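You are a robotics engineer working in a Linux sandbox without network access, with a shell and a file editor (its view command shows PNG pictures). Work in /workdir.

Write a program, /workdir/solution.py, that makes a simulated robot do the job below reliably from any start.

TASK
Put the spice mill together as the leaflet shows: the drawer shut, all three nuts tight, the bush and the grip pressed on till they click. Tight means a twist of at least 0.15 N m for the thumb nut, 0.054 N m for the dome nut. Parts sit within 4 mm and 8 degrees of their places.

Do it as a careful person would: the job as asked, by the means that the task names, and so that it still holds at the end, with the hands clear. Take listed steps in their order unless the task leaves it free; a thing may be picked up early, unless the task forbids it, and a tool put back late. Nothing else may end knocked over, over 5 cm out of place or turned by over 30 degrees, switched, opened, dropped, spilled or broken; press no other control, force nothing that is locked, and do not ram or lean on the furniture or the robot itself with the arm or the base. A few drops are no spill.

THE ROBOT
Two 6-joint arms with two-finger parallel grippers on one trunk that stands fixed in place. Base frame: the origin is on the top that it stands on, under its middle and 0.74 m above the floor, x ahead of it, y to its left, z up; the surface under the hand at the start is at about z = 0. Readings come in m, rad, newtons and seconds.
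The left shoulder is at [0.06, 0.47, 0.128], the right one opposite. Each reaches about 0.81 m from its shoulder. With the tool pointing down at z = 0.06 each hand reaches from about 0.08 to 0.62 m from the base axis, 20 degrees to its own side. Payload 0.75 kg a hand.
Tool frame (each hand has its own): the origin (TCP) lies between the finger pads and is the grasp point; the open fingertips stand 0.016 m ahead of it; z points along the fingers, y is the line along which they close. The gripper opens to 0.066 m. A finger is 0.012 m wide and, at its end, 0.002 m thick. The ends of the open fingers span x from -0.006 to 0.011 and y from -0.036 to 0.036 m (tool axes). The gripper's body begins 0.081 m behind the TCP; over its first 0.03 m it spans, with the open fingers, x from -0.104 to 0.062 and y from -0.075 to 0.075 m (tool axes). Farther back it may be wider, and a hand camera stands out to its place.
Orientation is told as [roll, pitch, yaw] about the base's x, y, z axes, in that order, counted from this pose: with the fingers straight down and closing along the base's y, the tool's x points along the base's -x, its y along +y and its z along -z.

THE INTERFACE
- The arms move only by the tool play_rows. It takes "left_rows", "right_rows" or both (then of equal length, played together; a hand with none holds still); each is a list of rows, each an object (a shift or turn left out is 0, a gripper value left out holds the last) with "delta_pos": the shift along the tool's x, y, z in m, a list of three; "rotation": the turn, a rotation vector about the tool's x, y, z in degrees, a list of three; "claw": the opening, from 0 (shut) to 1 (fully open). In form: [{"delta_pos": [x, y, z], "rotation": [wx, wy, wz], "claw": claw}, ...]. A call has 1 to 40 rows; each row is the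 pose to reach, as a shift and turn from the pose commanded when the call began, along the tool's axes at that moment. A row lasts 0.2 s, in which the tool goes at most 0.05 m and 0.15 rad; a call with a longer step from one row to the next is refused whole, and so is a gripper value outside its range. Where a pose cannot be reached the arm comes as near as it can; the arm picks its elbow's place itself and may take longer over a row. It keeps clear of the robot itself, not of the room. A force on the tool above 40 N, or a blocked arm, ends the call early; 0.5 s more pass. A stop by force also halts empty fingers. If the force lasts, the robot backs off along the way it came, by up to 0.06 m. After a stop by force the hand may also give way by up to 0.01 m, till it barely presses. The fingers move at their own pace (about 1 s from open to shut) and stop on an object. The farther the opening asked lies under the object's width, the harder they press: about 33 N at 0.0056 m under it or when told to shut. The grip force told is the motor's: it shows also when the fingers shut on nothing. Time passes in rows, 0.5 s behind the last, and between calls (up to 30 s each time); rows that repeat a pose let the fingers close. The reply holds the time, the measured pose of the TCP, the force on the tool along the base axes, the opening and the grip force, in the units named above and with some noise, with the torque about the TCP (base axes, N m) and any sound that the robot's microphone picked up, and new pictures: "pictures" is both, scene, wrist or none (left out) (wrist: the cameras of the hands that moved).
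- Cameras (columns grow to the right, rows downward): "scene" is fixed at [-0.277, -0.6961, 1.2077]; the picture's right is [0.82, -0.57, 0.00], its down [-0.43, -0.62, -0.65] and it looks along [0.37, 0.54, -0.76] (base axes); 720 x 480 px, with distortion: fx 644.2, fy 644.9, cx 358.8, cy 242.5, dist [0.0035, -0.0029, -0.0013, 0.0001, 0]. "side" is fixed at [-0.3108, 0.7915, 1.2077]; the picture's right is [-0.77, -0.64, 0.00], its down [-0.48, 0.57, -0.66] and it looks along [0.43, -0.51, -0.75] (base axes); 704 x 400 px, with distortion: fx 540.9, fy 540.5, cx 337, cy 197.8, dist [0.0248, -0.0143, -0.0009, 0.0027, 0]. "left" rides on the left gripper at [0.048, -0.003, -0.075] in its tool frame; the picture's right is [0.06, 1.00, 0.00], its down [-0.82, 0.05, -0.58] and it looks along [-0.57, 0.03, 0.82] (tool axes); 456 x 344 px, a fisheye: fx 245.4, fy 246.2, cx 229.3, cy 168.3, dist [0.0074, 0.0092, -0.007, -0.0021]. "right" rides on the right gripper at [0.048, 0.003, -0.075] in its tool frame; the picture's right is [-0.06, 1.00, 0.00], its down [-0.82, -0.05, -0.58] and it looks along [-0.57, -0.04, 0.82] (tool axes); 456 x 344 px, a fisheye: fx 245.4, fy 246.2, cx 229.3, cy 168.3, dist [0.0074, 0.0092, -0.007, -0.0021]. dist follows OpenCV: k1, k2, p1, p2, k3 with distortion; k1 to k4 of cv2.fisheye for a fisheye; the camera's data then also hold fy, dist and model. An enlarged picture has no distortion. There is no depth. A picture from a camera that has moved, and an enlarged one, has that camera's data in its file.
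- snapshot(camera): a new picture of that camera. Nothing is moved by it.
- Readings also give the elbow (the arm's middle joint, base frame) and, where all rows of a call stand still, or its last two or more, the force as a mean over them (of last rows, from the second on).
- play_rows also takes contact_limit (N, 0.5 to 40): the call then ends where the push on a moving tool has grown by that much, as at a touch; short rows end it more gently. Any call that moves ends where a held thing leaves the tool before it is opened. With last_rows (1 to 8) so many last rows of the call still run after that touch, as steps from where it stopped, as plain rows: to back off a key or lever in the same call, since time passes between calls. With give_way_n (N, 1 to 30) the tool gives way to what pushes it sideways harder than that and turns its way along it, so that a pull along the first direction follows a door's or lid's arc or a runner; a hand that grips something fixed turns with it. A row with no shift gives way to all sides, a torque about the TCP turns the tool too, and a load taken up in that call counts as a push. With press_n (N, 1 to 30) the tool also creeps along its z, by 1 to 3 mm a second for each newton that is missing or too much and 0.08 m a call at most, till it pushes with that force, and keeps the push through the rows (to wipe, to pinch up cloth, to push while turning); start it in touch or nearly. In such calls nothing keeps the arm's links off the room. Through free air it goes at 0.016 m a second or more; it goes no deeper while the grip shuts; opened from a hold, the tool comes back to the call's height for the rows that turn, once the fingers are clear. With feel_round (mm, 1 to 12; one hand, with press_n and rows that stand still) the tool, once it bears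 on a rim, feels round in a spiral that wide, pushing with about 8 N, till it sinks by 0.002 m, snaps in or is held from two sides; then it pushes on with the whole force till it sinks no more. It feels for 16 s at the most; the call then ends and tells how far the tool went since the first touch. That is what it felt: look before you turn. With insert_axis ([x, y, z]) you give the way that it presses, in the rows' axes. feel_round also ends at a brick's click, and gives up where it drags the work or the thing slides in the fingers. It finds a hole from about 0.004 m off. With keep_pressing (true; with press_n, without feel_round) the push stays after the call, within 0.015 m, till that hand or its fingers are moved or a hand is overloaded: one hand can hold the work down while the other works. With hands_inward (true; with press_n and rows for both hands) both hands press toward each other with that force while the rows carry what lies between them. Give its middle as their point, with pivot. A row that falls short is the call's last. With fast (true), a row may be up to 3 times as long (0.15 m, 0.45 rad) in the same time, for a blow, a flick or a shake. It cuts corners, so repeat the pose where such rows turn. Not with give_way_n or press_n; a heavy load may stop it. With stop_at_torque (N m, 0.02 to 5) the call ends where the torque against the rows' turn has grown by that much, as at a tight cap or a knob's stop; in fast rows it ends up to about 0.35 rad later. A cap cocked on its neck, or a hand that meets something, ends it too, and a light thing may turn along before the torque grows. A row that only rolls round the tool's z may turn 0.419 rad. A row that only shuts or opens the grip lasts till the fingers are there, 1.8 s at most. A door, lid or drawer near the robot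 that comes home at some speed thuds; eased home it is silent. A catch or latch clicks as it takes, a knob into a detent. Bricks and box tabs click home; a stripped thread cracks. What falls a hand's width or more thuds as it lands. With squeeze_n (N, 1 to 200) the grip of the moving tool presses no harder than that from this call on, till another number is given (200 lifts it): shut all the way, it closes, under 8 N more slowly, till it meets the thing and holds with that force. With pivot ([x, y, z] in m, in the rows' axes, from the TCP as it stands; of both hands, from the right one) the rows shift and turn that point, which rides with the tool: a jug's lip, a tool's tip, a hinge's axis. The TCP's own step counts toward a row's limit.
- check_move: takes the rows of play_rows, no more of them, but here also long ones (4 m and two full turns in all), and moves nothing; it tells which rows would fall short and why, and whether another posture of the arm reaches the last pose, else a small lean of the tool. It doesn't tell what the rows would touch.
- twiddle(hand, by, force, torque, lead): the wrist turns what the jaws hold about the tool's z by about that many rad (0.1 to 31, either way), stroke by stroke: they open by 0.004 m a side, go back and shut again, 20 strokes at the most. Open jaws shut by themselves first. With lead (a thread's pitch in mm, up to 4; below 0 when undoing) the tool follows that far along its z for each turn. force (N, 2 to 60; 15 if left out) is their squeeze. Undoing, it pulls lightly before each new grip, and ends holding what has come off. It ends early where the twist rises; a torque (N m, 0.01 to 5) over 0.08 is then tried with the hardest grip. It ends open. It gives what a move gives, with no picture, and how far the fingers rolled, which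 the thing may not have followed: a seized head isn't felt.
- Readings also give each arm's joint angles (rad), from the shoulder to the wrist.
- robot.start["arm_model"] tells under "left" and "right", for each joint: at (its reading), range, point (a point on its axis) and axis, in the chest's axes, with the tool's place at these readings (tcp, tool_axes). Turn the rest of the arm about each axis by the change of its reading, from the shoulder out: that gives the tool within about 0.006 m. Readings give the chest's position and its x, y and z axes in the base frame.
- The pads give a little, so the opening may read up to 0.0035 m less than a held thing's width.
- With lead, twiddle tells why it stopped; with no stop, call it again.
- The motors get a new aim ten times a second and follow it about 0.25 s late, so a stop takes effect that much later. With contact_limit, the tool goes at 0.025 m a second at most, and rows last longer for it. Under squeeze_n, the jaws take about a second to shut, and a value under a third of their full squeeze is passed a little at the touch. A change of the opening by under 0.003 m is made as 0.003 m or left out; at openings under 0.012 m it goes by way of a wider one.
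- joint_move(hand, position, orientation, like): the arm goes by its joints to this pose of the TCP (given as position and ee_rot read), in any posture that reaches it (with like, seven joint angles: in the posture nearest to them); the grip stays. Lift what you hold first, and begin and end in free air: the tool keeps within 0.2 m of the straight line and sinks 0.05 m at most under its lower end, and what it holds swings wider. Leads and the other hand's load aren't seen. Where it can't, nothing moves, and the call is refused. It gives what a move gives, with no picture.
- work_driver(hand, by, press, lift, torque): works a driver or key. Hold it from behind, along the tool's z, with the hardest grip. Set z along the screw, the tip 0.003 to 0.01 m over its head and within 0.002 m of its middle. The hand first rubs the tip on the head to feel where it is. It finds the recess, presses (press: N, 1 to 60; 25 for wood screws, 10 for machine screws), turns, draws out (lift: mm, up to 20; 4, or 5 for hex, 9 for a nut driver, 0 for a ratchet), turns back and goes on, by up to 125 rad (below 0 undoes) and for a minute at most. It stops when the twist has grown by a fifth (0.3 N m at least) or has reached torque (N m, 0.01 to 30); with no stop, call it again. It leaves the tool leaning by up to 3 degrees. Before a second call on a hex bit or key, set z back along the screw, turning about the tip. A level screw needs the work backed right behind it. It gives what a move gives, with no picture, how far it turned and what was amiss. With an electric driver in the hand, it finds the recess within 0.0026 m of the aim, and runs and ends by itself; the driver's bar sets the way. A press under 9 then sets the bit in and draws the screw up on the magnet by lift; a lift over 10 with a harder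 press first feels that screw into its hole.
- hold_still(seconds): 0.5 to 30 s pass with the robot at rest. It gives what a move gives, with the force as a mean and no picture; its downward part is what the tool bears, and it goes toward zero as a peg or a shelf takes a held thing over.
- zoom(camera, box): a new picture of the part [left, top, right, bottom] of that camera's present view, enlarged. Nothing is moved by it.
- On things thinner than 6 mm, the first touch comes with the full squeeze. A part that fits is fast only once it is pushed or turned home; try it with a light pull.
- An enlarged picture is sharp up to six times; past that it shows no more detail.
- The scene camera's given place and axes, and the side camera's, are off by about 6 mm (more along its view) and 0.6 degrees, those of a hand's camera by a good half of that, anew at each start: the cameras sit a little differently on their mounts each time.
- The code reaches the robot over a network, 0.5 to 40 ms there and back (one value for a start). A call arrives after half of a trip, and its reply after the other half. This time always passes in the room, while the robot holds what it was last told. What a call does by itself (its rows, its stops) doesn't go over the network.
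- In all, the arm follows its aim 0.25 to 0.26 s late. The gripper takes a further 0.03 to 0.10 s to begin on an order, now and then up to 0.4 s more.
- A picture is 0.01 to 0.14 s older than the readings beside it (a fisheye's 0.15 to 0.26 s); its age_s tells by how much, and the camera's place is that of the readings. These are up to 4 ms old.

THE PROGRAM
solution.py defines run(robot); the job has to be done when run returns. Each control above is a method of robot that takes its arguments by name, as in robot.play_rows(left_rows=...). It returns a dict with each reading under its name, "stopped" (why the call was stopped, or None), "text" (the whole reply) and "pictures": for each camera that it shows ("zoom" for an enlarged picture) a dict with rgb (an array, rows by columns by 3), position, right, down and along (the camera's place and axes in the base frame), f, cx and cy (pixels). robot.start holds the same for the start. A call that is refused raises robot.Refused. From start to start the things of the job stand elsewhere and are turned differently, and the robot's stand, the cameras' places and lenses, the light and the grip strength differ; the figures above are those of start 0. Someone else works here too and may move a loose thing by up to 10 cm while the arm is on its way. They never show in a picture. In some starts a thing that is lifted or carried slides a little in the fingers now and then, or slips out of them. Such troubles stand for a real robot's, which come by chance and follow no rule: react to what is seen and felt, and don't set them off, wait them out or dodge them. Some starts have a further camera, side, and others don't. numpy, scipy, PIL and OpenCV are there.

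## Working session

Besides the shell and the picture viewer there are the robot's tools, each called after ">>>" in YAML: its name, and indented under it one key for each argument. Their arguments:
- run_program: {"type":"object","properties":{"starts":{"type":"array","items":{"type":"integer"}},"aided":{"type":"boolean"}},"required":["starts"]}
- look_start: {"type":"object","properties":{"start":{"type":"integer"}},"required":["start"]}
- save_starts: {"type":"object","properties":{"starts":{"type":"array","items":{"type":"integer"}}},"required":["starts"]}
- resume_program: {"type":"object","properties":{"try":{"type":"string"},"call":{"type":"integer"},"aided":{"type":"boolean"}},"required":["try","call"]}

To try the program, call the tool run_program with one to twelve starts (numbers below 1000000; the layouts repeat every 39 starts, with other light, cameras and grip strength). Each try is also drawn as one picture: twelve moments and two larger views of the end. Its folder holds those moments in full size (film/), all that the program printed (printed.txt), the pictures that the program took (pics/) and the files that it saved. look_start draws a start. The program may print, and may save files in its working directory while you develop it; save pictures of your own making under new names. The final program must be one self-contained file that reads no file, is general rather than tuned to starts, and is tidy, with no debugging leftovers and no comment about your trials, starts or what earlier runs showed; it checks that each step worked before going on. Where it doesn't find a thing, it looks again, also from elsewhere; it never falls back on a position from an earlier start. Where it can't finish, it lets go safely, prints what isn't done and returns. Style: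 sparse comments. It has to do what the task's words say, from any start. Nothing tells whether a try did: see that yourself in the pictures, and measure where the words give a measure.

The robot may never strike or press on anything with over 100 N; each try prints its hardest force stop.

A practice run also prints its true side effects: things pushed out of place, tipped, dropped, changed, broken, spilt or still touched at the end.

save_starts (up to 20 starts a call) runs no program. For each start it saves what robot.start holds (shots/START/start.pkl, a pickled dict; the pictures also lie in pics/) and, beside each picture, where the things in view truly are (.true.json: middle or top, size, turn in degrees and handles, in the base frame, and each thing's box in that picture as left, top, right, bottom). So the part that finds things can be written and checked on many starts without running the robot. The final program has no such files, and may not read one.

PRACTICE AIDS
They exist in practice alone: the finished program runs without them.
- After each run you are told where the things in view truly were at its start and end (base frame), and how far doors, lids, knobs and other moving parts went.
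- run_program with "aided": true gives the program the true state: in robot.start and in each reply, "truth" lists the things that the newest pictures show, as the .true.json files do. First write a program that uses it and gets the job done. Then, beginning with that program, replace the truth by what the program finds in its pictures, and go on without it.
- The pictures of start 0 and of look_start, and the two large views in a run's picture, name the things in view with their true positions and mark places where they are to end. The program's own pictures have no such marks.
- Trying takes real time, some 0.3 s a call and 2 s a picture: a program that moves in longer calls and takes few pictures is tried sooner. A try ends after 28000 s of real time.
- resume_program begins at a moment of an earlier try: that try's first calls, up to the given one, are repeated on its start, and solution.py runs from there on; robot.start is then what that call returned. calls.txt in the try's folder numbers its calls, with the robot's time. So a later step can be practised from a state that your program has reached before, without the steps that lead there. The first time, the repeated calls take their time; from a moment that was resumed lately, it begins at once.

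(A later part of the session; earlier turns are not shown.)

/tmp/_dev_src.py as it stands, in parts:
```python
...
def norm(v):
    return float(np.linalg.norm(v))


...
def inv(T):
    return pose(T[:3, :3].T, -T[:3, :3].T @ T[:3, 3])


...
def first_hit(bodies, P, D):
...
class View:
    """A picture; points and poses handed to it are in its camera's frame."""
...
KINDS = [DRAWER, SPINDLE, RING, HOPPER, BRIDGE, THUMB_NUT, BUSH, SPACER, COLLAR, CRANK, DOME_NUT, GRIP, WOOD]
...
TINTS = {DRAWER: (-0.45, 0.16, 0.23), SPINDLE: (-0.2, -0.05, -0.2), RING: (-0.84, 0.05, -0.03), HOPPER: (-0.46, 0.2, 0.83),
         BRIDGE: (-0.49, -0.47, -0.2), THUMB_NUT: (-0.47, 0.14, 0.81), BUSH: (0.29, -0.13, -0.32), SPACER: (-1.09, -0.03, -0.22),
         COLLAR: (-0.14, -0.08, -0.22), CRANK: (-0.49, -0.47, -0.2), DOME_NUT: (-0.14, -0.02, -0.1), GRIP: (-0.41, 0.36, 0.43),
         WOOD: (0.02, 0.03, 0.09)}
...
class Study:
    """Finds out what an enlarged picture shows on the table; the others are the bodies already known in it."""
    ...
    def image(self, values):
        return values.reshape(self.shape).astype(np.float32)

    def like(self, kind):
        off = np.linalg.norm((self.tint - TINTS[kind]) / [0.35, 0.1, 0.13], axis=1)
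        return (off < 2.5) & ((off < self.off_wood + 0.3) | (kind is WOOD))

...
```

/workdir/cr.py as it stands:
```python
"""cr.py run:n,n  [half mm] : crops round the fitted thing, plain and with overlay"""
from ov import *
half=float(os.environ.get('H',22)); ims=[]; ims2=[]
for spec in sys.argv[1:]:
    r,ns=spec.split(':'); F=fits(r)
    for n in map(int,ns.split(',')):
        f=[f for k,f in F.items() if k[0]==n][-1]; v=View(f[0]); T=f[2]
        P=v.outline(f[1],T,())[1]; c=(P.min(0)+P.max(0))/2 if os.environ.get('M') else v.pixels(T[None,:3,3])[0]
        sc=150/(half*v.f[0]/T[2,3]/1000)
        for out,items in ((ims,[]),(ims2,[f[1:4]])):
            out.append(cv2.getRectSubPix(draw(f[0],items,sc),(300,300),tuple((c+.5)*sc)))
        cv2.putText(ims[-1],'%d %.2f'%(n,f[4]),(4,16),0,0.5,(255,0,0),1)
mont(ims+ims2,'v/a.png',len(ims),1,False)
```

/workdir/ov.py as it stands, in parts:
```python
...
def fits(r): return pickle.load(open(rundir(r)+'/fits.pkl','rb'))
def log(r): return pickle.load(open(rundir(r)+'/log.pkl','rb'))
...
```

View /workdir/v/a.png

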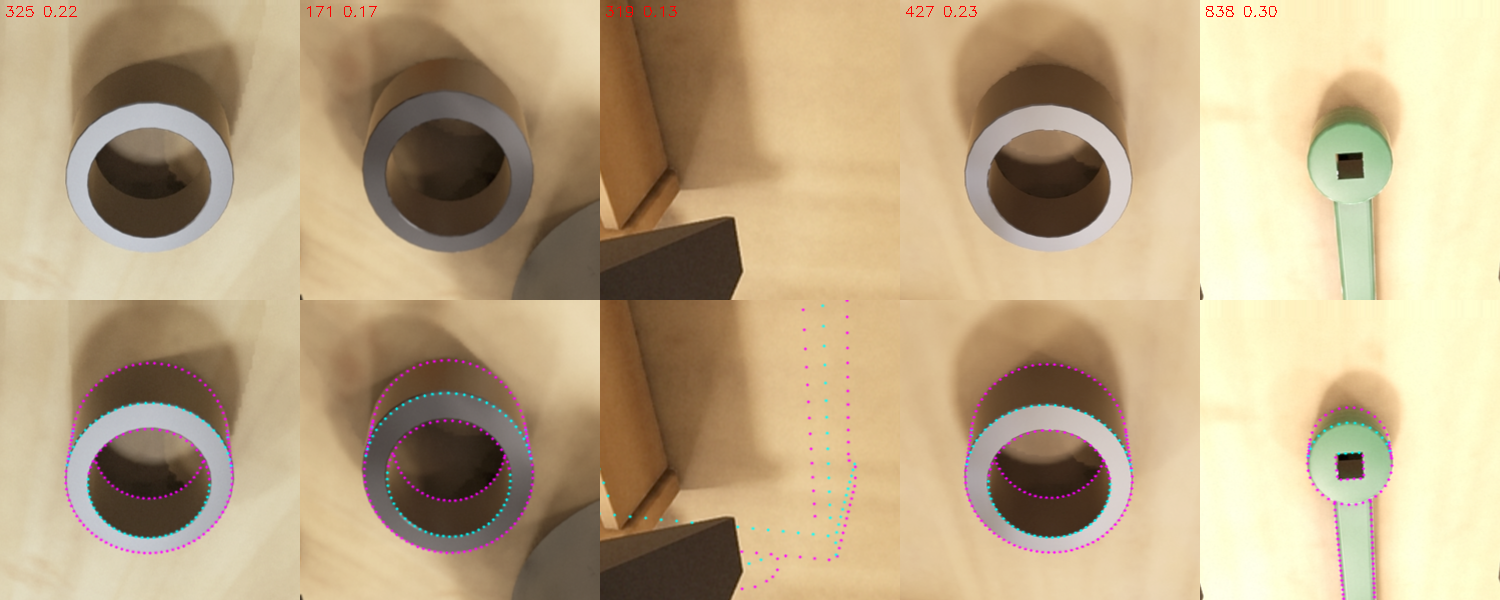

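```bash
cd /workdir; export OMP_NUM_THREADS=1; cat > t50.py <<'E'
from ov import *
import re
rows=[]
for d in sorted(glob.glob('runs/031_*')):
    F=fits(os.path.basename(d))
    for line in open(d+'/trace.txt'):
        m_=re.match(r'(\d+)\s+sight (\D+) ([\d.]+) (.*)',line)
        if not m_: continue
        n,name,s=int(m_[1]),m_[2],float(m_[3]); kind=next(k for k in KINDS if k.name==name)
        fs=[f for k,f in F.items() if k[0]==n]
        if not fs: continue
        pic,shape,T,others,edges,prior,start=fs[-1]
        cam=kind.rest@inv(prior[0])
        st=Study(View(pic),cam,others)
        Fp=T
        depth = first_hit([(kind.shape, Fp)], 0 * st.rays, st.rays)
        inside = depth < st.depth
        away = cv2.distanceTransform(st.image(np.isinf(depth)).astype(np.uint8), cv2.DIST_L2, 3).ravel() * 3 * norm(Fp[:3, 3]) / st.view.f[0]
        around = (away > 0.002) & (away < 0.007) & np.isinf(st.depth)
        if inside.sum()<20: print(d[-7:],n,name,s,'none'); continue
        med=np.median(st.tint[inside], 0)
        colour = norm((med - TINTS[kind]) / [0.2, 0.06, 0.1])
        filled, apart = st.like(kind)[inside].mean(), (st.off_wood[around] < 1.3).mean()
        notwood=(st.off_wood[inside]>1.3).mean()
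        contrast=norm((med-np.median(st.tint[around],0))/[0.2,0.06,0.1])
        rows.append((name,s,d[-7:],n,edges,colour,filled,apart,notwood,contrast,med,m_[4]))
for r in sorted(rows,key=lambda r:(r[0],r[1])):
    if r[1]<0.2: print('%s %.2f %s %d e %.2f col %.1f fill %.2f apart %.2f notwood %.2f contrast %.1f'%r[:10],r[10],r[11])
print()
for k in KINDS:
    rr=[r for r in rows if r[0]==k.name and r[1]>=0.2]
    if rr: print(k.name,len(rr),np.min([r[4:10] for r in rr],0),np.max([r[4:10] for r in rr],0))
E
python3 t50.py
```

```text
bridge 0.00 start51 515 e 0.04 col 8.3 fill 0.07 apart 0.89 notwood 0.11 contrast 0.2 [ 0.01 -0.01 -0.01] [-57.97  10.21   0.01]
bridge 0.18 start46 496 e 0.20 col 1.0 fill 0.89 apart 0.98 notwood 0.98 contrast 9.6 [-0.64 -0.5  -0.15] [-0.06  1.11  0.34]
collar 0.10 start59 798 e 0.27 col 2.5 fill 0.17 apart 0.97 notwood 0.21 contrast 1.9 [-0.36  0.02 -0.07] [1.65 0.06 0.  ]
crank 0.00 start59 881 e 0.28 col 5.3 fill 0.19 apart 0.14 notwood 0.96 contrast 2.6 [ 0.41 -0.31 -0.16] [-1.55 -0.26 -0.01]
crank 0.04 start59 838 e 0.30 col 5.4 fill 0.17 apart 0.87 notwood 0.91 contrast 3.6 [-0.22 -0.16 -0.12] [-1.94 -1.37  0.34]
crank 0.04 start59 895 e 0.27 col 4.2 fill 0.41 apart 0.57 notwood 0.94 contrast 2.9 [ 0.07 -0.29 -0.15] [-2.58 -0.99  0.25]
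crank 0.04 start59 924 e 0.27 col 5.4 fill 0.15 apart 0.84 notwood 0.90 contrast 3.7 [-0.24 -0.16 -0.11] [-2.62 -1.21  0.28]
crank 0.04 start59 938 e 0.27 col 4.2 fill 0.40 apart 0.60 notwood 0.94 contrast 3.0 [ 0.07 -0.28 -0.15] [-2.58 -1.24  0.21]
crank 0.05 start59 866 e 0.28 col 5.1 fill 0.21 apart 0.89 notwood 0.91 contrast 3.4 [-0.19 -0.18 -0.13] [-3.11 -0.98  0.22]
crank 0.07 start59 909 e 0.27 col 4.9 fill 0.24 apart 0.97 notwood 0.92 contrast 4.3 [-0.28 -0.19 -0.11] [-2.29 -1.02  0.32]
crank 0.08 start59 852 e 0.28 col 4.7 fill 0.26 apart 0.98 notwood 0.92 contrast 4.4 [-0.29 -0.2  -0.11] [-2.36 -1.21  0.34]
dome nut 0.12 start58 732 e 0.16 col 0.7 fill 0.52 apart 1.00 notwood 0.56 contrast 2.2 [-0.22 -0.01 -0.15] [ 0.67 -0.71 -0.03]
drawer 0.05 start64 319 e 0.13 col 1.9 fill 0.25 apart 0.92 notwood 0.23 contrast 3.0 [-0.35  0.08  0.1 ] [-26.23  15.12   0.07]
hopper 0.02 start66 553 e 0.05 col 0.6 fill 0.57 apart 0.66 notwood 0.79 contrast 9.0 [-0.57  0.2   0.8 ] [-14.21  -0.28   0.09]
ring 0.01 start44 311 e 0.04 col 3.8 fill 0.02 apart 0.86 notwood 0.07 contrast 0.4 [-0.1   0.02  0.02] [-42.83  -3.54  -0.02]
ring 0.05 start44 325 e 0.22 col 1.1 fill 0.07 apart 0.89 notwood 0.63 contrast 3.0 [-0.74  0.08  0.05] [-0.44  0.76  0.02]
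ring 0.05 start66 445 e 0.16 col 1.2 fill 0.09 apart 0.88 notwood 0.66 contrast 2.2 [-0.61  0.04 -0.05] [-1.2  -0.14 -0.03]
ring 0.06 start44 354 e 0.21 col 1.2 fill 0.07 apart 0.89 notwood 0.62 contrast 3.0 [-0.74  0.09  0.06] [-0.28 -0.23  0.12]
ring 0.07 start44 339 e 0.24 col 1.2 fill 0.07 apart 0.89 notwood 0.61 contrast 3.3 [-0.78  0.09  0.07] [-0.55 -0.32  0.02]
ring 0.07 start44 368 e 0.23 col 1.2 fill 0.07 apart 0.89 notwood 0.61 contrast 3.2 [-0.76  0.09  0.06] [-0.35  0.09 -0.  ]
ring 0.07 start44 382 e 0.25 col 1.1 fill 0.07 apart 0.89 notwood 0.62 contrast 3.1 [-0.77  0.09  0.06] [-0.47  0.34  0.01]
ring 0.07 start44 397 e 0.23 col 1.3 fill 0.07 apart 0.89 notwood 0.62 contrast 3.2 [-0.78  0.09  0.07] [-0.26 -0.12  0.11]
ring 0.07 start44 411 e 0.22 col 1.3 fill 0.07 apart 0.89 notwood 0.61 contrast 3.1 [-0.75  0.09  0.07] [-0.21  0.24 -0.02]
ring 0.07 start51 427 e 0.23 col 1.4 fill 0.10 apart 0.88 notwood 0.67 contrast 3.5 [-0.76  0.11  0.06] [-1.48  0.    0.07]
ring 0.07 start64 171 e 0.17 col 2.4 fill 0.42 apart 0.80 notwood 0.69 contrast 3.1 [-0.64 -0.03 -0.2 ] [-0.06  1.53  0.15]
ring 0.07 start64 244 e 0.17 col 2.3 fill 0.42 apart 0.80 notwood 0.69 contrast 2.9 [-0.64 -0.03 -0.19] [-0.93  1.38  0.15]
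ring 0.08 start64 196 e 0.18 col 2.4 fill 0.41 apart 0.80 notwood 0.69 contrast 3.1 [-0.64 -0.03 -0.2 ] [-0.88  1.61  0.11]
ring 0.08 start64 221 e 0.17 col 2.6 fill 0.46 apart 0.79 notwood 0.69 contrast 3.3 [-0.64 -0.04 -0.22] [-0.69  1.49  0.04]
ring 0.08 start64 271 e 0.18 col 2.5 fill 0.46 apart 0.79 notwood 0.68 contrast 3.3 [-0.65 -0.04 -0.21] [-0.54  0.98  0.02]
ring 0.09 start51 441 e 0.28 col 1.2 fill 0.13 apart 0.88 notwood 0.67 contrast 3.2 [-0.72  0.1   0.04] [ 0.15 -0.71 -0.04]
ring 0.10 start64 295 e 0.20 col 2.1 fill 0.53 apart 0.81 notwood 0.72 contrast 3.2 [-0.69 -0.03 -0.18] [-0.87 -1.    0.02]
ring 0.10 start75 185 e 0.14 col 1.0 fill 0.64 apart 0.91 notwood 0.70 contrast 4.2 [-0.94  0.02 -0.1 ] [ 2.13 -0.76 -0.02]
ring 0.14 start41 311 e 0.23 col 1.0 fill 0.48 apart 0.87 notwood 0.71 contrast 2.7 [-0.73  0.01  0.02] [-5.02  1.41 -0.06]
ring 0.14 start42 379 e 0.24 col 1.7 fill 0.47 apart 0.89 notwood 0.71 contrast 3.2 [-0.72  0.12  0.08] [-0.93  0.69  0.04]
ring 0.15 start75 339 e 0.28 col 1.7 fill 0.37 apart 0.91 notwood 0.68 contrast 4.1 [-0.82 -0.02 -0.16] [-0.99  1.72  0.24]
ring 0.17 start59 397 e 0.21 col 1.1 fill 0.57 apart 0.97 notwood 0.54 contrast 3.8 [-0.74  0.04 -0.12] [-0.55 -2.27  0.08]
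ring 0.19 start39 167 e 0.26 col 0.5 fill 0.80 apart 0.91 notwood 0.71 contrast 3.9 [-0.88  0.05 -0.07] [-0.62 -2.1   0.08]
spacer 0.01 start41 637 e 0.05 col 5.4 fill 0.30 apart 0.95 notwood 0.32 contrast 0.6 [-0.23  0.05  0.07] [ 30.84 -35.85  -0.01]
spacer 0.01 start75 655 e 0.05 col 5.4 fill 0.35 apart 0.83 notwood 0.36 contrast 0.4 [-0.18  0.04  0.05] [42.79  1.27 -0.01]
thumb nut 0.01 start42 2176 e 0.08 col 6.7 fill 0.36 apart 0.86 notwood 0.56 contrast 1.4 [-0.36  0.1   0.14] [-4.75 -5.72  0.02]
thumb nut 0.01 start42 2596 e 0.09 col 6.9 fill 0.32 apart 0.98 notwood 0.48 contrast 1.7 [-0.34  0.09  0.13] [-5.47  2.14  0.01]
thumb nut 0.11 start42 2159 e 0.11 col 1.5 fill 0.72 apart 1.00 notwood 0.81 contrast 7.0 [-0.44  0.17  0.67] [0.9  0.02 0.  ]

drawer 15 [0.33 0.14 0.41 0.98 0.21 1.85] [0.46 1.72 0.81 1.   0.85 5.58]
spindle 20 [0.24 0.2  0.54 0.95 0.5  1.96] [0.45 1.85 0.89 1.   0.86 4.14]
ring 15 [0.23 0.16 0.52 0.87 0.51 3.27] [0.34 0.78 0.75 0.97 0.72 3.93]
hopper 10 [0.29 0.73 0.43 0.9  0.97 8.29] [ 0.53  3.19  0.71  0.96  0.99 11.1 ]
bridge 9 [0.25 0.11 0.83 0.91 0.97 8.19] [ 0.32  1.65  0.92  1.    1.   10.67]
thumb nut 23 [0.39 0.47 0.84 1.   0.98 7.54] [ 0.52  3.38  0.92  1.    1.   10.72]
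bush 7 [0.35 0.21 0.76 0.95 0.84 3.47] [0.45 1.1  0.93 1.   0.99 4.51]
spacer 9 [0.33 0.13 0.65 0.95 0.76 5.42] [0.47 1.15 0.95 0.99 0.98 6.23]
collar 7 [0.22 0.39 0.79 0.96 0.68 1.7 ] [0.38 2.16 0.91 0.99 0.9  2.96]
crank 7 [0.32 0.43 0.78 1.   0.95 8.65] [ 0.47  1.66  0.91  1.    0.97 10.39]
dome nut 6 [0.31 0.54 0.48 1.   0.56 1.65] [0.44 1.53 0.57 1.   0.7  2.96]
grip 14 [0.35 0.05 0.65 1.   0.95 6.59] [0.48 1.89 0.93 1.   1.   8.64]
```

```bash
cd /workdir; grep -H "slipped\|left the tool\|thud" runs/0[23]*/trace.txt | sed 's/runs\///; s/\/trace.txt//' | cut -c1-170; ls runs | wc -l; grep -c . runs/031_start42/trace.txt; sed -n '/^64[0-9] /,/^69[0-9] /p' runs/031_start42/trace.txt | cut -c1-200 | head -40
```

```text
023_start35:486 STOP play_rows stopped in row 1 (right hand): the held thing left the tool; the commanded pose is now the measured one
023_start35:sol.Trouble: the right arm was stopped: stopped in row 1 (right hand): the held thing left the tool; the commanded pose is now the measured one
029_start0:134 STOP play_rows stopped in row 6 (left hand): the held thing left the tool; the commanded pose is now the measured one
029_start0:135 TROUBLE the drawer slipped out of the fingers
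029_start0:462     heard: thud
029_start35:530 STOP play_rows stopped in row 4 (left hand): the held thing left the tool; the commanded pose is now the measured one
029_start35:531 TROUBLE the collar slipped out of the fingers
029_start35:600 STOP play_rows stopped in row 4 (left hand): the held thing left the tool; the commanded pose is now the measured one
029_start35:601 TROUBLE the crank slipped out of the fingers
031_start42:281 STOP play_rows stopped in row 16 (right hand): the held thing left the tool; the commanded pose is now the measured one
031_start42:282 TROUBLE the spindle slipped out of the fingers
031_start42:669     heard: thud
031_start51:1039 STOP play_rows stopped in row 15 (right hand): the held thing left the tool; the commanded pose is now the measured one
031_start51:1040 TROUBLE the grip slipped out of the fingers
031_start51:sol.Trouble: the grip slipped out of the fingers
031_start59:341 STOP play_rows stopped in row 4 (left hand): the held thing left the tool; the commanded pose is now the measured one
031_start59:342 TROUBLE the spindle slipped out of the fingers
031_start66:506 STOP play_rows stopped in row 5 (left hand): the held thing left the tool; the commanded pose is now the measured one
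031_start66:507 TROUBLE the hopper slipped out of the fingers
65
1021
641   sight thumb nut 0.39 [ 2.15 -1.57 -0.01]
643   settle True 0 [ 0.37  0.83 -2.01] -> [ 0.37  0.83 -2.01  0.09  0.    0.09]
648   settle True 4 [ 0.01  0.52 -1.62] -> [-0.79 -0.25 -0.39 -0.19  0.04 -0.24]
653   hold? 0.44 0.44 [ 0.1  -0.   -0.17 -0.03  0.23  0.  ]
653   hold 0.44 open 24.70 [-0.48  0.19  0.03 -0.09 -0.51  0.  ]
655   frame 0.60 [ 0.43 -0.38  0.04] [ 0.01  0.01 -0.01]
664   settle True 6 [-1.1   0.13  1.49] -> [ 0.13  0.23 -1.52  0.33 -0.02  0.05]
666   feed 2 left 8.73 [ 0.19  0.4   8.73 -0.1   0.43 -0.01] F [ 2.8 -3.9  4. ]
667   roll True 2.48 M 0.05 F [-0.1 -1.7 -0.1] tip [ -0.32  62.68 153.81] 25.20
667   caught 8.62
669     heard: thud
673   settle True 4 [ 1.49 -0.97 -5.19] -> [ 0.43  0.11 -0.99  1.25  0.28 -0.16]
674   roll True 2.48 M 0.07 F [ 1.5 -3.6 -0.4] tip [  1.48  61.73 146.73] 5.50
674 TROUBLE the thumb nut has come off
685   blob [ 59.98 197.13]
687   blob [124.37 -17.17]
689   blob [133.84 109.5 ]
691   blob [-268.58   32.25]
```

```bash
cd /workdir; grep -H "caught" runs/03*/trace.txt runs/029*/trace.txt| sed 's/runs\///; s/\/trace.txt//' | awk '{printf "%s %s | ", $1, $3} END {print ""}'; sed -n '/^666 /,/^675 /p' runs/031_start42/trace.txt | head -3;  grep -B3 -A6 "caught" runs/031_start42/trace.txt | head -12 | cut -c1-200; export OMP_NUM_THREADS=1; python3 - <<'E'
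from ov import *
for l in log('031_start42'):
    if l['tag']=='call' and 666<=l['n']<=670: print(l['n'],l['name'],l['args'],'\n   ',' | '.join(x for x in l['text'].split('\n') if not x.startswith(('left','chest','right_elbow','right_joint')))[:420])
E
```

```text
031_start39:473 6.99 | 031_start39:554 4.79 | 031_start39:838 6.88 | 031_start41:468 4.09 | 031_start41:519 5.98 | 031_start41:797 3.71 | 031_start42:667 8.62 | 031_start42:937 6.08 | 031_start46:558 5.63 | 031_start46:632 5.08 | 031_start46:867 5.73 | 031_start51:606 2.72 | 031_start51:663 2.85 | 031_start51:877 4.98 | 031_start58:429 5.35 | 031_start58:498 3.88 | 031_start58:755 6.36 | 031_start59:576 5.34 | 031_start59:655 6.38 | 031_start75:489 4.88 | 031_start75:545 4.86 | 031_start75:815 5.91 | 
666   feed 2 left 8.73 [ 0.19  0.4   8.73 -0.1   0.43 -0.01] F [ 2.8 -3.9  4. ]
667   roll True 2.48 M 0.05 F [-0.1 -1.7 -0.1] tip [ -0.32  62.68 153.81] 25.20
667   caught 8.62
664   settle True 6 [-1.1   0.13  1.49] -> [ 0.13  0.23 -1.52  0.33 -0.02  0.05]
666   feed 2 left 8.73 [ 0.19  0.4   8.73 -0.1   0.43 -0.01] F [ 2.8 -3.9  4. ]
667   roll True 2.48 M 0.05 F [-0.1 -1.7 -0.1] tip [ -0.32  62.68 153.81] 25.20
667   caught 8.62
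669     heard: thud
673   settle True 4 [ 1.49 -0.97 -5.19] -> [ 0.43  0.11 -0.99  1.25  0.28 -0.16]
674   roll True 2.48 M 0.07 F [ 1.5 -3.6 -0.4] tip [  1.48  61.73 146.73] 5.50
674 TROUBLE the thumb nut has come off
685   blob [ 59.98 197.13]
687   blob [124.37 -17.17]
--
933   settle True 1 [-1.41 -0.35  0.68] -> [-0.4  -0.06  0.47 -0.34 -0.38 -0.16]
666 play_rows {} 
    t: 820.4 | right_position: [0.26, -0.4869, 0.2705] | right_ee_rot: [-0.087, 0.002, 0.031] | right_contact_force: [0.0, 0.5, 0.3] | right_torque: [0.04, -0.04, 0.03] | right_opening: 0.0348 | right_gripper_force: 0.1
667 play_rows {'squeeze_n': 10, 'stop_at_torque': 0.1} 
    t: 823.7 | right_position: [0.26, -0.487, 0.2706] | right_ee_rot: [-0.087, 0.002, 0.031] | right_contact_force: [0.2, -0.4, -0.2] | right_torque: [0.03, 0.03, 0.01] | right_opening: 0.0348 | right_gripper_force: 0.1
668 play_rows {} 
    t: 824.5 | right_position: [0.26, -0.487, 0.2706] | right_ee_rot: [-0.087, 0.002, 0.031] | right_contact_force: [1.2, 0.5, 0.1] | right_torque: [0.02, -0.02, -0.01] | right_opening: 0.0348 | right_gripper_force: 0.0
669 play_rows {} 
    t: 828.0 | right_position: [0.2599, -0.487, 0.2706] | right_ee_rot: [-0.087, 0.002, 0.031] | right_contact_force: [-0.5, 0.4, -0.3] | right_torque: [0.03, 0.0, -0.05] | right_opening: 0.0348 | right_gripper_force: 0.1 | heard: thud
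670 play_rows {} 
    t: 828.9 | right_position: [0.2599, -0.487, 0.2706] | right_ee_rot: [-0.087, 0.002, 0.031] | right_contact_force: [1.0, 0.1, 0.3] | right_torque: [0.03, -0.02, 0.01] | right_opening: 0.0348 | right_gripper_force: 0.1
```

```bash
cd /workdir; export OMP_NUM_THREADS=1; ls runs/031_start42 | head -30;  H=30 python3 cr.py 031_start42:653,655; grep -n "TRUE thumb" runs/031_start42/trace.txt
```

```text
calls.txt
ck_1.pkl
ck_2.pkl
ck_3.pkl
ck_4.pkl
ck_5.pkl
ck_6.pkl
ck_7.pkl
ck_8.pkl
ck_9.pkl
film
film.png
fits.pkl
log.pkl
pics
printed.txt
solution.py
trace.txt
210:637   TRUE thumb nut [-213.  -64.    7.] 105.00 0 [0.0, 0.014] 
319:912   TRUE thumb nut [-243.  -34.    7.] -126.00 0 [0.0, 0.014] 
346:968   TRUE thumb nut [ -0.  62. 147.] -42.00 0 [0.14, 0.154] 
```

```bash
cd /workdir; for f in runs/031*/trace.txt; do grep -B2 "caught" $f | grep -v "^--" | tr -d '[]' | awk '/feed/{printf "%s feed n%s %s xy %s %s F %s |", $1,$3,$5,$6,$7,$15} /roll/{printf " %s %s M %s F %s", $3,$4,$6,$10} /caught/{print " caught",$3}'; done; grep -h "tight after" runs/031*/trace.txt | awk '{printf "%s ", $4}'
```

```text
472 feed n2 9.14 xy -0.2 0.24 F 4.6 | True 2.48 M -0.03 F 0.8 caught 6.99
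553 feed n2 8.38 xy 0.28 -0.38 F 10.4 | True 2.49 M 0.03 F 0.6 caught 4.79
837 feed n3 7.73 xy 1.1 1.17 F 6. | True 2.48 M 0.02 F 0.3 caught 6.88
467 feed n2 7.63 xy -1.2 -0.3 F 5.5 | True 2.48 M 0.03 F 2.6 caught 4.09
518 feed n3 8.81 xy -0.07 -0.15 F 7.7 | True 2.49 M 0.02 F 1.6 caught 5.98
796 feed n3 7.80 xy -0.85 -0.86 F 14.1 | True 2.49 M 0.01 F 3.1 caught 3.71
666 feed n2 8.73 xy 0.19 0.4 F 4. | True 2.48 M 0.05 F -0.1 caught 8.62
936 feed n3 8.45 xy 0.64 0.01 F 5.8 | True 2.49 M 0.06 F 1.2 caught 6.08
557 feed n4 5.95 xy 1.29 -0.86 F 6.4 | True 2.49 M -0.01 F -3.7 caught 5.63
631 feed n2 8.72 xy 0.31 -0.57 F 8.5 | True 2.49 M 0.03 F 4.5 caught 5.08
866 feed n3 6.66 xy -0.55 0.03 F 6.4 | True 2.50 M 0.01 F 1.3 caught 5.73
605 feed n3 5.56 xy -0.15 -0.06 F 11.8 | True 2.50 M 0.03 F 8.8 caught 2.72
662 feed n3 6.14 xy 0.24 -0.16 F 13.9 | True 2.49 M 0.03 F 5.9 caught 2.85
876 feed n2 6.98 xy -0.65 -0.63 F 7.6 | True 2.49 M 0.02 F 2. caught 4.98
428 feed n3 6.34 xy -0.4 0.53 F 6.4 | True 2.49 M 0.06 F -3.6 caught 5.35
497 feed n3 6.10 xy 0.87 -0.03 F 13.9 | True 2.50 M 0.00 F 6.2 caught 3.88
754 feed n3 7.07 xy 1.55 -0.11 F 5.6 | True 2.50 M 0.00 F 1.9 caught 6.36
575 feed n2 8.29 xy -0.01 0.02 F 9.2 | True 2.49 M 0.02 F 4. caught 5.34
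654 feed n2 8.40 xy 0.11 -0.37 F 5.3 | True 2.50 M 0.05 F -0.4 caught 6.38
488 feed n2 8.38 xy 0.26 0.29 F 8.7 | True 2.49 M 0.01 F 7.6 caught 4.88
544 feed n2 6.27 xy 0.91 0.15 F 10.7 | True 2.49 M 0.05 F 4.1 caught 4.86
814 feed n3 6.99 xy 0.56 0.52 F 7.3 | True 2.49 M 0.04 F 0.3 caught 5.91
5.95 5.38 5.24 5.50 5.28 5.22 5.22 5.31 5.74 5.17 5.27 5.81 5.14 5.18 5.32 5.16 5.28 5.29 5.23 6.02 
```

View /workdir/v/a.png

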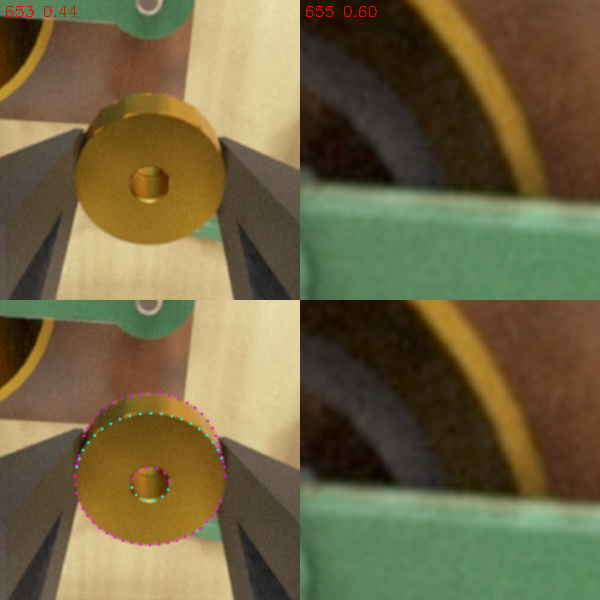

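```bash
cd /workdir; awk '$1>=800 && $1<=915' runs/031_start39/trace.txt | cut -c1-170 | grep -v "  settle True" | head -50; tail -5 runs/031_start39/printed.txt | cut -c1-600
```

```text
802   TRUE mill crank [  6.  40. 180.] 81.00 8 [0.161, 0.199] 
802        mine [  4.82  39.24 184.35]
802 == 15 dome_nut t 1027.10
802   plan dome nut 4.9s right final 6.34 [ -96.91 -207.23] [0. 0.] lean [9, 9]
805   sight dome nut 0.24 [-0.43  0.05  0.03]
817   hold? 0.26 0.32 [ 0.35  0.06 -1.13 -0.01  1.91  0.  ]
817   hold 0.32 open 20.20 [-0.47  0.08  1.02  0.02  0.94 -0.  ]
819   tip 0.10 [  0.   0. 193.] 81 [81.0]
837   feed 3 left 7.73 [ 1.1   1.17  7.73 -0.53 -0.29  0.04] F [2.1 5.6 6. ]
838   roll True 2.48 M 0.02 F [-0.1  2.4  0.3] tip [ -1.79   1.06 190.38] 21.00
838   caught 6.88
839   SLACK 7.90 20.80 [ -0.8   -1.46 206.13]
846   roll True 2.49 M 0.02 F [ 0.2  1.4 -1.4] tip [ -2.11   0.81 190.26] 20.60
851   roll True 2.49 M 0.02 F [-0.4  0.6 -2. ] tip [ -1.64   1.18 190.17] 20.60
858   roll True 2.49 M 0.00 F [-2.3 -2.9 -3.7] tip [ -1.91   0.05 190.55] 20.60
875 STOP play_rows stopped in row 4 (right hand): the torque grew by the amount asked; the commanded pose is now the measured one
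876   roll False -2.34 M 0.04 F [4.5 6.  4.1] tip [  0.52   0.73 186.24] 21.00
879   roll True 1.00 M 0.01 F [-0.2  1.1 -0.9] tip [ -1.92   0.25 186.24] 20.60
884 STOP play_rows stopped in row 10 (right hand): the torque grew by the amount asked; the commanded pose is now the measured one
885   roll False -0.95 M 0.00 F [2.3 4.3 2.5] tip [  2.89  -7.76 185.58] 16.60
890 TROUBLE a pose is out of reach
899   pin 0.07 [-3.12  1.62 -0.85 -0.83  2.31 -6.76] 74.61
901   pin 0.23 [ -1.64   0.42  -0.58   0.97   2.78 -19.87] 61.52
903   pin 0.25 [-0.09  1.12 -0.31 -0.23  0.53 -0.94] 60.59
903 TROUBLE no free way for the left arm
912   pin 0.25 [-0.4   0.07 -0.04 -0.11 -0.25  0.05] 60.64
912 TROUBLE no free way for the left arm
```

```bash
cd /workdir; awk '$1>=819 && $1<=903' runs/031_start39/trace.txt | cut -c1-170 | grep "settle"; export OMP_NUM_THREADS=1; python3 - <<'E'
from ov import *
for l in log('031_start39'):
    if l['tag']=='move' and (820<=l['n']<=824 or 837<=l['n']<=842 or 872<=l['n']<=897): print(l['n'],l['side'],l['T'][:3,3]*1000,(l['read']+l['zero']),'aim',l['sent']-l['read'],l['f'],'%.1f'%(l['opening']*1000))
E
S=1 python3 ov.py 031_start39:819,899,903
```

```text
824   settle True 3 [0.7  1.96 2.63] -> [ 1.53 -0.38 -1.2   0.22  0.52  0.31]
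834   settle True 7 [0.05 1.01 1.35] -> [ 0.17 -0.42  0.86  0.08  0.1   0.04]
845   settle True 5 [ 0.4  -0.16 -2.16] -> [ 0.2   0.23 -0.86  0.07 -0.68 -0.05]
850   settle True 3 [ 1.5  -0.38  2.1 ] -> [-0.48 -0.31  0.44  0.25 -0.59 -0.4 ]
857   settle True 5 [-1.16  0.25 -3.82] -> [ 0.69  0.31 -0.43  0.79 -1.04 -0.03]
874   settle True 15 [ 1.47 -0.2  -5.92] -> [ 0.29  0.34  1.91 -0.14 -0.4  -0.37]
878   settle True 1 [-0.41 -0.74 -1.74] -> [-0.05 -0.76  0.55 -0.84  0.11 -0.62]
883   settle True 3 [ 1.49  0.52 -2.33] -> [-0.25 -0.51 -0.01 -0.78  0.19 -0.53]
820 left [ 86.34  89.61 182.36] [ 0.44  0.85  0.93  1.31  1.85 -1.85] aim [ 0.   -0.01 -0.01  0.01  0.   -0.01] [-5.3  2.   0.9] 0.0
821 left [ 58.72  59.49 172.77] [ 0.51  0.81  1.03  1.32  1.77 -1.89] aim [-0.   -0.05  0.01  0.01 -0.   -0.01] [ 6.2 -3.3 -1.2] 0.0
822 left [ 58.77  59.34 178.93] [ 0.51  0.8   1.03  1.32  1.77 -1.89] aim [-0.01 -0.04  0.02  0.    0.   -0.01] [ 3.4 -0.8 -0.7] 0.0
823 left [ 59.34  60.56 177.7 ] [ 0.51  0.8   1.03  1.32  1.77 -1.89] aim [-0.01 -0.04  0.02  0.    0.   -0.01] [ 6.5 -3.6 -0.4] 0.0
824 left [ 57.84  61.9  176.57] [ 0.51  0.8   1.05  1.32  1.77 -1.9 ] aim [-0.01 -0.03  0.01  0.    0.   -0.  ] [ 4.4 -2.5 -0.9] 0.0
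837 right [ -0.71  -1.5  207.23] [ 1.    0.65  0.67  0.14  1.71 -0.96] aim [-0.   -0.02 -0.   -0.   -0.   -0.  ] [2.1 5.6 6. ] 20.2
838 right [ -0.79  -1.55 206.14] [1.   0.65 0.69 0.14 1.7  2.48] aim [-0.   -0.02 -0.02 -0.    0.01  0.01] [-0.1  2.4  0.3] 21.0
839 right [ -0.8   -1.46 206.13] [1.   0.65 0.69 0.14 1.7  2.48] aim [-0.   -0.02 -0.01 -0.    0.    0.  ] [-0.9  1.2  0.2] 20.8
840 right [  0.6   -2.46 206.91] [ 1.    0.65  0.68  0.14  1.71 -2.49] aim [ 0.   -0.02 -0.01 -0.   -0.   -0.01] [-2.7 -3.7 -2.9] 29.8
841 right [ -0.49  -0.59 209.92] [ 1.04  0.69  0.59  0.04  1.77 -2.49] aim [ 0.   -0.01 -0.   -0.    0.   -0.  ] [1.1 2.2 1.9] 29.8
842 right [  0.99  -1.   205.17] [ 1.05  0.72  0.55  0.01  1.8  -2.49] aim [ 0.   -0.03  0.01 -0.   -0.01 -0.  ] [2.  2.7 1.9] 29.8
872 right [  0.28  -0.5  196.67] [ 1.05  0.74  0.55  0.    1.81 -2.49] aim [ 0.   -0.04 -0.    0.   -0.    0.  ] [4.6 7.6 2.2] 29.6
873 right [ -0.47  -1.5  204.66] [ 1.05  0.73  0.53  0.    1.83 -2.49] aim [ 0.   -0.03 -0.01  0.   -0.    0.  ] [5.1 5.6 2.7] 29.6
874 right [ -0.58  -1.11 200.67] [ 1.05  0.73  0.54  0.    1.82 -2.49] aim [ 0.   -0.03 -0.02  0.    0.    0.  ] [3.2 6.4 2.3] 29.6
876 right [  0.03  -0.27 202.2 ] [ 1.05  0.71  0.57  0.    1.79 -2.34] aim [-0.   -0.02 -0.01  0.    0.    0.  ] [4.5 6.  4.1] 21.0
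877 right [ -0.08  -0.28 204.3 ] [ 1.05  0.72  0.56  0.    1.8  -0.01] aim [ 0.   -0.02 -0.   -0.   -0.    0.01] [3.5 4.3 1.7] 29.8
878 right [ -0.39  -0.21 202.01] [1.05 0.72 0.56 0.   1.8  0.  ] aim [-0.   -0.03  0.01 -0.   -0.01  0.  ] [3.2 4.1 1.7] 29.8
879 right [ -2.38  -0.73 202.21] [1.05 0.7  0.59 0.   1.78 1.  ] aim [-0.   -0.02 -0.01  0.    0.    0.01] [-0.2  1.1 -0.9] 20.6
880 right [ -1.96  -1.51 204.09] [ 1.05  0.7   0.58  0.    1.79 -2.49] aim [-0.   -0.02 -0.01  0.   -0.   -0.01] [-1.8 -2.9 -1.8] 29.6
881 right [ -1.06  -0.45 200.23] [ 1.05  0.71  0.58  0.    1.79 -2.49] aim [-0.   -0.02 -0.01  0.   -0.   -0.  ] [2.7 4.8 2. ] 29.6
882 right [ -0.56  -0.44 199.94] [ 1.05  0.71  0.58  0.    1.79 -2.49] aim [-0.   -0.02 -0.01  0.   -0.   -0.  ] [2.7 5.9 1.6] 29.6
883 right [ -0.21  -0.44 201.78] [ 1.05  0.72  0.57  0.    1.79 -2.5 ] aim [-0.   -0.02 -0.    0.   -0.   -0.  ] [2.3 5.4 1.9] 29.6
885 right [  2.57  -8.37 201.57] [ 1.04  0.71  0.58 -0.    1.81 -0.95] aim [ 0.   -0.02 -0.01 -0.    0.01  0.  ] [2.3 4.3 2.5] 16.6
886 right [ -0.67  -7.68 205.7 ] [ 1.05  0.71  0.57 -0.    1.82 -0.01] aim [-0.01 -0.02 -0.   -0.   -0.01  0.01] [1.2 2.4 2.5] 29.6
887 right [  0.53  -2.74 199.77] [ 1.05  0.75  0.52 -0.    1.84 -0.  ] aim [-0.   -0.03 -0.   -0.   -0.    0.01] [2.1 5.8 4.9] 29.6
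888 right [  1.41  -1.17 199.85] [ 1.05  0.77  0.47 -0.    1.87  0.  ] aim [-0.   -0.04  0.01  0.   -0.01  0.01] [4.5 6.3 2.5] 29.6
889 right [  0.91  -0.69 199.47] [ 1.05  0.78  0.46 -0.    1.88  0.  ] aim [-0.   -0.04  0.02 -0.   -0.01  0.01] [2.8 6.2 4.8] 29.6
890 right [  0.12  -0.57 196.71] [ 1.05  0.78  0.46 -0.    1.88  0.01] aim [-0.   -0.04  0.    0.   -0.01  0.  ] [4.3 7.6 2.5] 29.4
891 left [ 59.02  63.99 181.51] [ 0.5   0.79  1.05  1.32  1.77 -1.91] aim [ 0.   -0.02 -0.01  0.    0.   -0.  ] [-0.6  0.6 -1.2] 0.0
892 left [ 58.97  63.91 181.6 ] [ 0.5   0.79  1.05  1.32  1.77 -1.91] aim [ 0.   -0.02 -0.    0.    0.   -0.  ] [-1.6  1.3  0. ] 10.1
893 left [ 60.53  63.09 268.77] [ 0.5   0.73  0.85  1.37  1.82 -1.65] aim [ 0.   -0.04 -0.    0.01  0.   -0.  ] [ 0.6 -0.7 -1.6] 10.1
894 right [ -0.46  -1.79 202.59] [ 1.05  0.77  0.45 -0.    1.88  0.01] aim [-0.   -0.03  0.    0.   -0.01  0.  ] [-2.1 -3.1 -0.7] 29.4
895 right [ -0.1   -1.04 200.36] [ 1.05  0.78  0.46 -0.    1.88  0.01] aim [-0.   -0.03  0.    0.   -0.    0.  ] [2.9 4.6 1.6] 39.5
896 right [-20.97 -36.62 270.49] [ 1.05  0.65  0.44 -0.01  2.02  0.01] aim [ 0.   -0.05  0.01  0.   -0.01  0.  ] [ 1.3  2.3 -1.4] 39.5
897 right [ -1.8   -2.82 256.54] [ 1.05  0.61  0.57 -0.    1.75 -0.  ] aim [-0.   -0.04  0.    0.   -0.01 -0.  ] [2.2 3.  0.9] 65.5
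```

View /workdir/v/a.png

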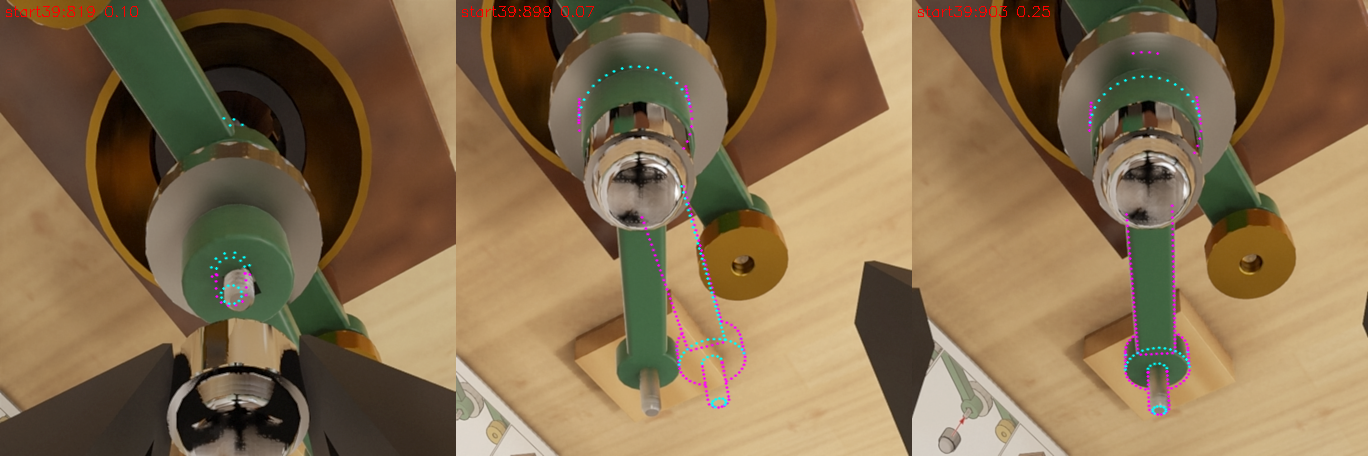

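```bash
cd /workdir; awk '$1>=300 && $1<=400' runs/031_start64/trace.txt | cut -c1-170 | grep -v "  settle True\|blob \[[^]]*\]$" | head -30; echo; awk '$1>=150 && $1<=330' runs/031_start45/trace.txt | cut -c1-170 | grep -v "  settle True\|blob \[[^]]*\]$" | head -60
```

```text
311   feed 1 left 0.41 [-0.58  0.28 -0.59  0.07  0.03 -0.18] F [-0.7  0.8  2.8]
316   TRUE grinding ring [155.  -1.  10.] -122.00 0 [0.0, 0.019] 
316        mine [155.63  -1.74   8.81]
316   plan drawer 0.9s left relay 3.59 [  9.67 152.32] [166.42 337.21] lean [10, 10]
319   sight drawer 0.05 [-26.23  15.12   0.07]
319 TROUBLE the drawer is not where it lay
330   blob [-61.67 198.05] drawer [-71.39 190.5   20.8 ]
330   look left []
330   plan drawer 0.1s left final 3.24 [-72.88 161.79] [-83.   0.] lean [5, 5]
333   sight drawer 0.39 [-0.32  0.64  0.52]
342 TROUBLE no free way for the left arm
351   feed 2 left 0.66 [ 1.55 -0.94 -0.34  0.04  0.09 -0.49] F [-1.5  0.6  8.3]
356   TRUE mill drawer [188. 356.  21.] -91.00 0 [0.0, 0.042] 
356        mine [188.33 356.34  20.61]
359   plan drawer 0.1s left final 3.35 [159.55 356.6 ] [-83.   0.] lean [5, 5]
362   sight drawer 0.40 [ 0.06 -0.21  0.  ]
371 TROUBLE no free way for the left arm
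378   feed 2 left -1.45 [-1.56  0.68 -2.45  0.07  0.21  0.13] F [-2.7  1.8  9.5]
383   TRUE mill drawer [185. 358.  21.] -90.00 0 [0.0, 0.042] 
383        mine [185.27 358.26  18.44]
386 FAILED Traceback (most recent call last):

155   hold? 0.29 0.35 [ 0.4   0.02 -0.57 -0.06  0.17  0.12]
155   hold 0.35 open 19.20 [-0.54  0.07  0.83  0.07  0.35 -0.49]
160   feed 1 left 0.05 [ 0.65 -1.2   0.06  0.35  0.05  0.27] F [-0.1  0.2  1.6]
169   feed 9 left -1.66 [ 1.67 -0.54 -0.5   0.74  0.42  0.1 ] F [-2.   5.1  0.1]
174   TRUE mill drawer [-50.  -1.  33.] -89.00 0 [0.012, 0.054] 
174        mine [-52.01  -0.76  32.94]
174 == 3 shut_drawer t 216.80
177   drawer 0.26 [ 2.69 -1.46  0.64  0.12  0.14  1.18] -28.65
197   feed 13 left 3.85 [ 0.15 -1.78 -2.38  1.19  1.54 -2.39] F [-13.8  14.2   5.1]
202   TRUE mill drawer [-22.  -1.  33.] -90.00 0 [0.012, 0.054] 
202        mine [-20.58  -3.42  29.82]
205   drawer 0.39 [-0.47 -1.19  0.07  0.13 -0.05  0.51] -0.31
205 == 4 spindle t 243.00
205   plan spindle 3.6s left final 3.20 [ 24.05 559.42] [0. 0.] lean [26, 70]
208   sight spindle 0.21 [-2.27 -1.47 -0.03]
220   hold? 0.08 0.10 [-3.1  -0.52  4.23 -0.12 18.34 -0.21]
220   hold 0.10 open 7.80 [-31.31   0.11  -0.18   0.49  18.24  -0.  ]
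222   frame 0.26 [0. 0. 0.] [0. 0. 0.]
223   enter [ 0.  0. 73.]
230   feed 2 left -0.76 [-0.16 -0.38 -8.76  0.08 -0.61 -0.11] F [ 1.4 -0.3 -0.1]
232   feed 2 left 2.81 [ 3.71 -2.44 -2.19 -0.28 -0.11  0.54] F [1.4 2.5 5.8]
237   TRUE grinding spindle [ 23.  28. 105.] -75.00 62 [0.054, 0.156] 
237        mine [  4.01   1.03 122.31]
237 == 5 ring t 285.90
237   plan ring 0.8s left final 0.28 [ 92.49 397.19] [0. 0.] lean [25, 25]
240   sight ring 0.25 [-2.68 -1.16 -0.14]
250   hold? 0.21 0.32 [-0.81  0.06  4.08  0.04  2.53 -0.03]
250   hold 0.32 open 43.20 [ 1.43  0.43 -3.56  0.32  1.64  0.  ]
252   frame 0.53 [-0.32  0.29 -0.12] [0.   0.01 0.05]
254   tip 0.12 [  0.   0. 193.] 0 [15.0]
254   enter [  0.   0. 193.]
259   feed 2 left -1.89 [ -0.48   1.23 -13.89   0.01   0.43  -0.05] F [ 3.6 -4.7  0.7]
259   enter [-0.32  0.28 94.38]
269   settle False 8 [ 3.38  3.06 -3.92] -> [ 5.45  4.44 -2.18  0.8   0.34  1.78]
269 TROUBLE the ring does not go in
277   feed 1 left 0.42 [-0.62  0.28 -0.58 -0.56  0.01  0.05] F [-1.9 -0.3  1.2]
282   TRUE grinding ring [ 94. 388.  10.] 147.00 0 [0.0, 0.019] 
282        mine [ 92.06 386.27   8.82]
285   plan ring 0.5s left final 0.39 [ 91.97 386.3 ] [0. 0.] lean [25, 25]
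288   sight ring 0.23 [ 0.95  2.41 -0.1 ]
302   hold? 0.33 0.31 [-1.11  0.04  1.8  -0.04 -1.22  0.02]
302   hold 0.33 open 43.20 [ 0.35  0.26 -0.35 -0.08 -0.05  0.  ]
304   frame 0.55 [-0.27  0.41 -0.14] [0.01 0.   0.02]
306   tip 0.10 [  0.   0. 193.] 0 [16.0]
306   enter [  0.   0. 193.]
311   feed 2 left -0.37 [ -0.05  -0.62 -12.37  -0.13   0.28  -0.04] F [ 2.9 -5.5  0.7]
311   enter [-0.27  0.4  94.36]
320   settle False 7 [ 3.22  3.42 -4.7 ] -> [ 4.22  4.88 -3.58  0.94  0.19  1.09]
320 TROUBLE the ring does not go in
329   feed 2 left 0.80 [-0.2   0.71 -0.2  -0.32 -0.26 -0.46] F [-2.8  1.4  5.8]
```

```bash
cd /workdir; export OMP_NUM_THREADS=1; awk '$1>=386' runs/031_start64/trace.txt | cut -c1-170 | tail -12; S=0.8 python3 ov.py 031_start45:208,220,237,254; python3 - <<'E'
from ov import *
for l in log('031_start45'):
    if l['tag']=='move' and (209<=l['n']<=221): print(l['n'],l['side'],l['T'][:3,3]*1000,l['f'],'%.1f'%(l['opening']*1000))
E
```

```text
386 FAILED Traceback (most recent call last):
  File "solution.py", line 2374, in run
    job.attempt(getattr(job, name))
    ~~~~~~~~~~~^^^^^^^^^^^^^^^^^^^^
  File "solution.py", line 2176, in attempt
    raise Trouble(reason)
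sol.Trouble: no free way for the left arm
209 left [-50.84 502.8   71.93] [ 1.9 -0.2 -0.7] 21.2
210 left [-53.01 501.65  47.88] [-0.2 -1.6  2.1] 21.2
211 left [-53.03 503.01  47.68] [-0.1 -0.3  1.4] 21.2
212 left [-51.26 503.76  24.08] [ 0.5 -0.3  1.9] 21.2
213 left [-51.9  504.02  21.32] [ 0.3 -0.4  2.3] 21.2
214 left [-51.6  504.12  20.14] [ 0.2 -0.6  1. ] 21.2
215 left [-52.04 502.37  18.83] [-0.5  0.5  1.1] 21.2
216 left [-51.67 501.62  18.5 ] [-0.5 -0.3  3. ] 8.4
217 left [-52.7  501.35  71.66] [ 1.3  0.9 -3.8] 7.8
218 left [ -8.27  -6.08 213.76] [-4.3  3.5 -1.8] 7.8
```

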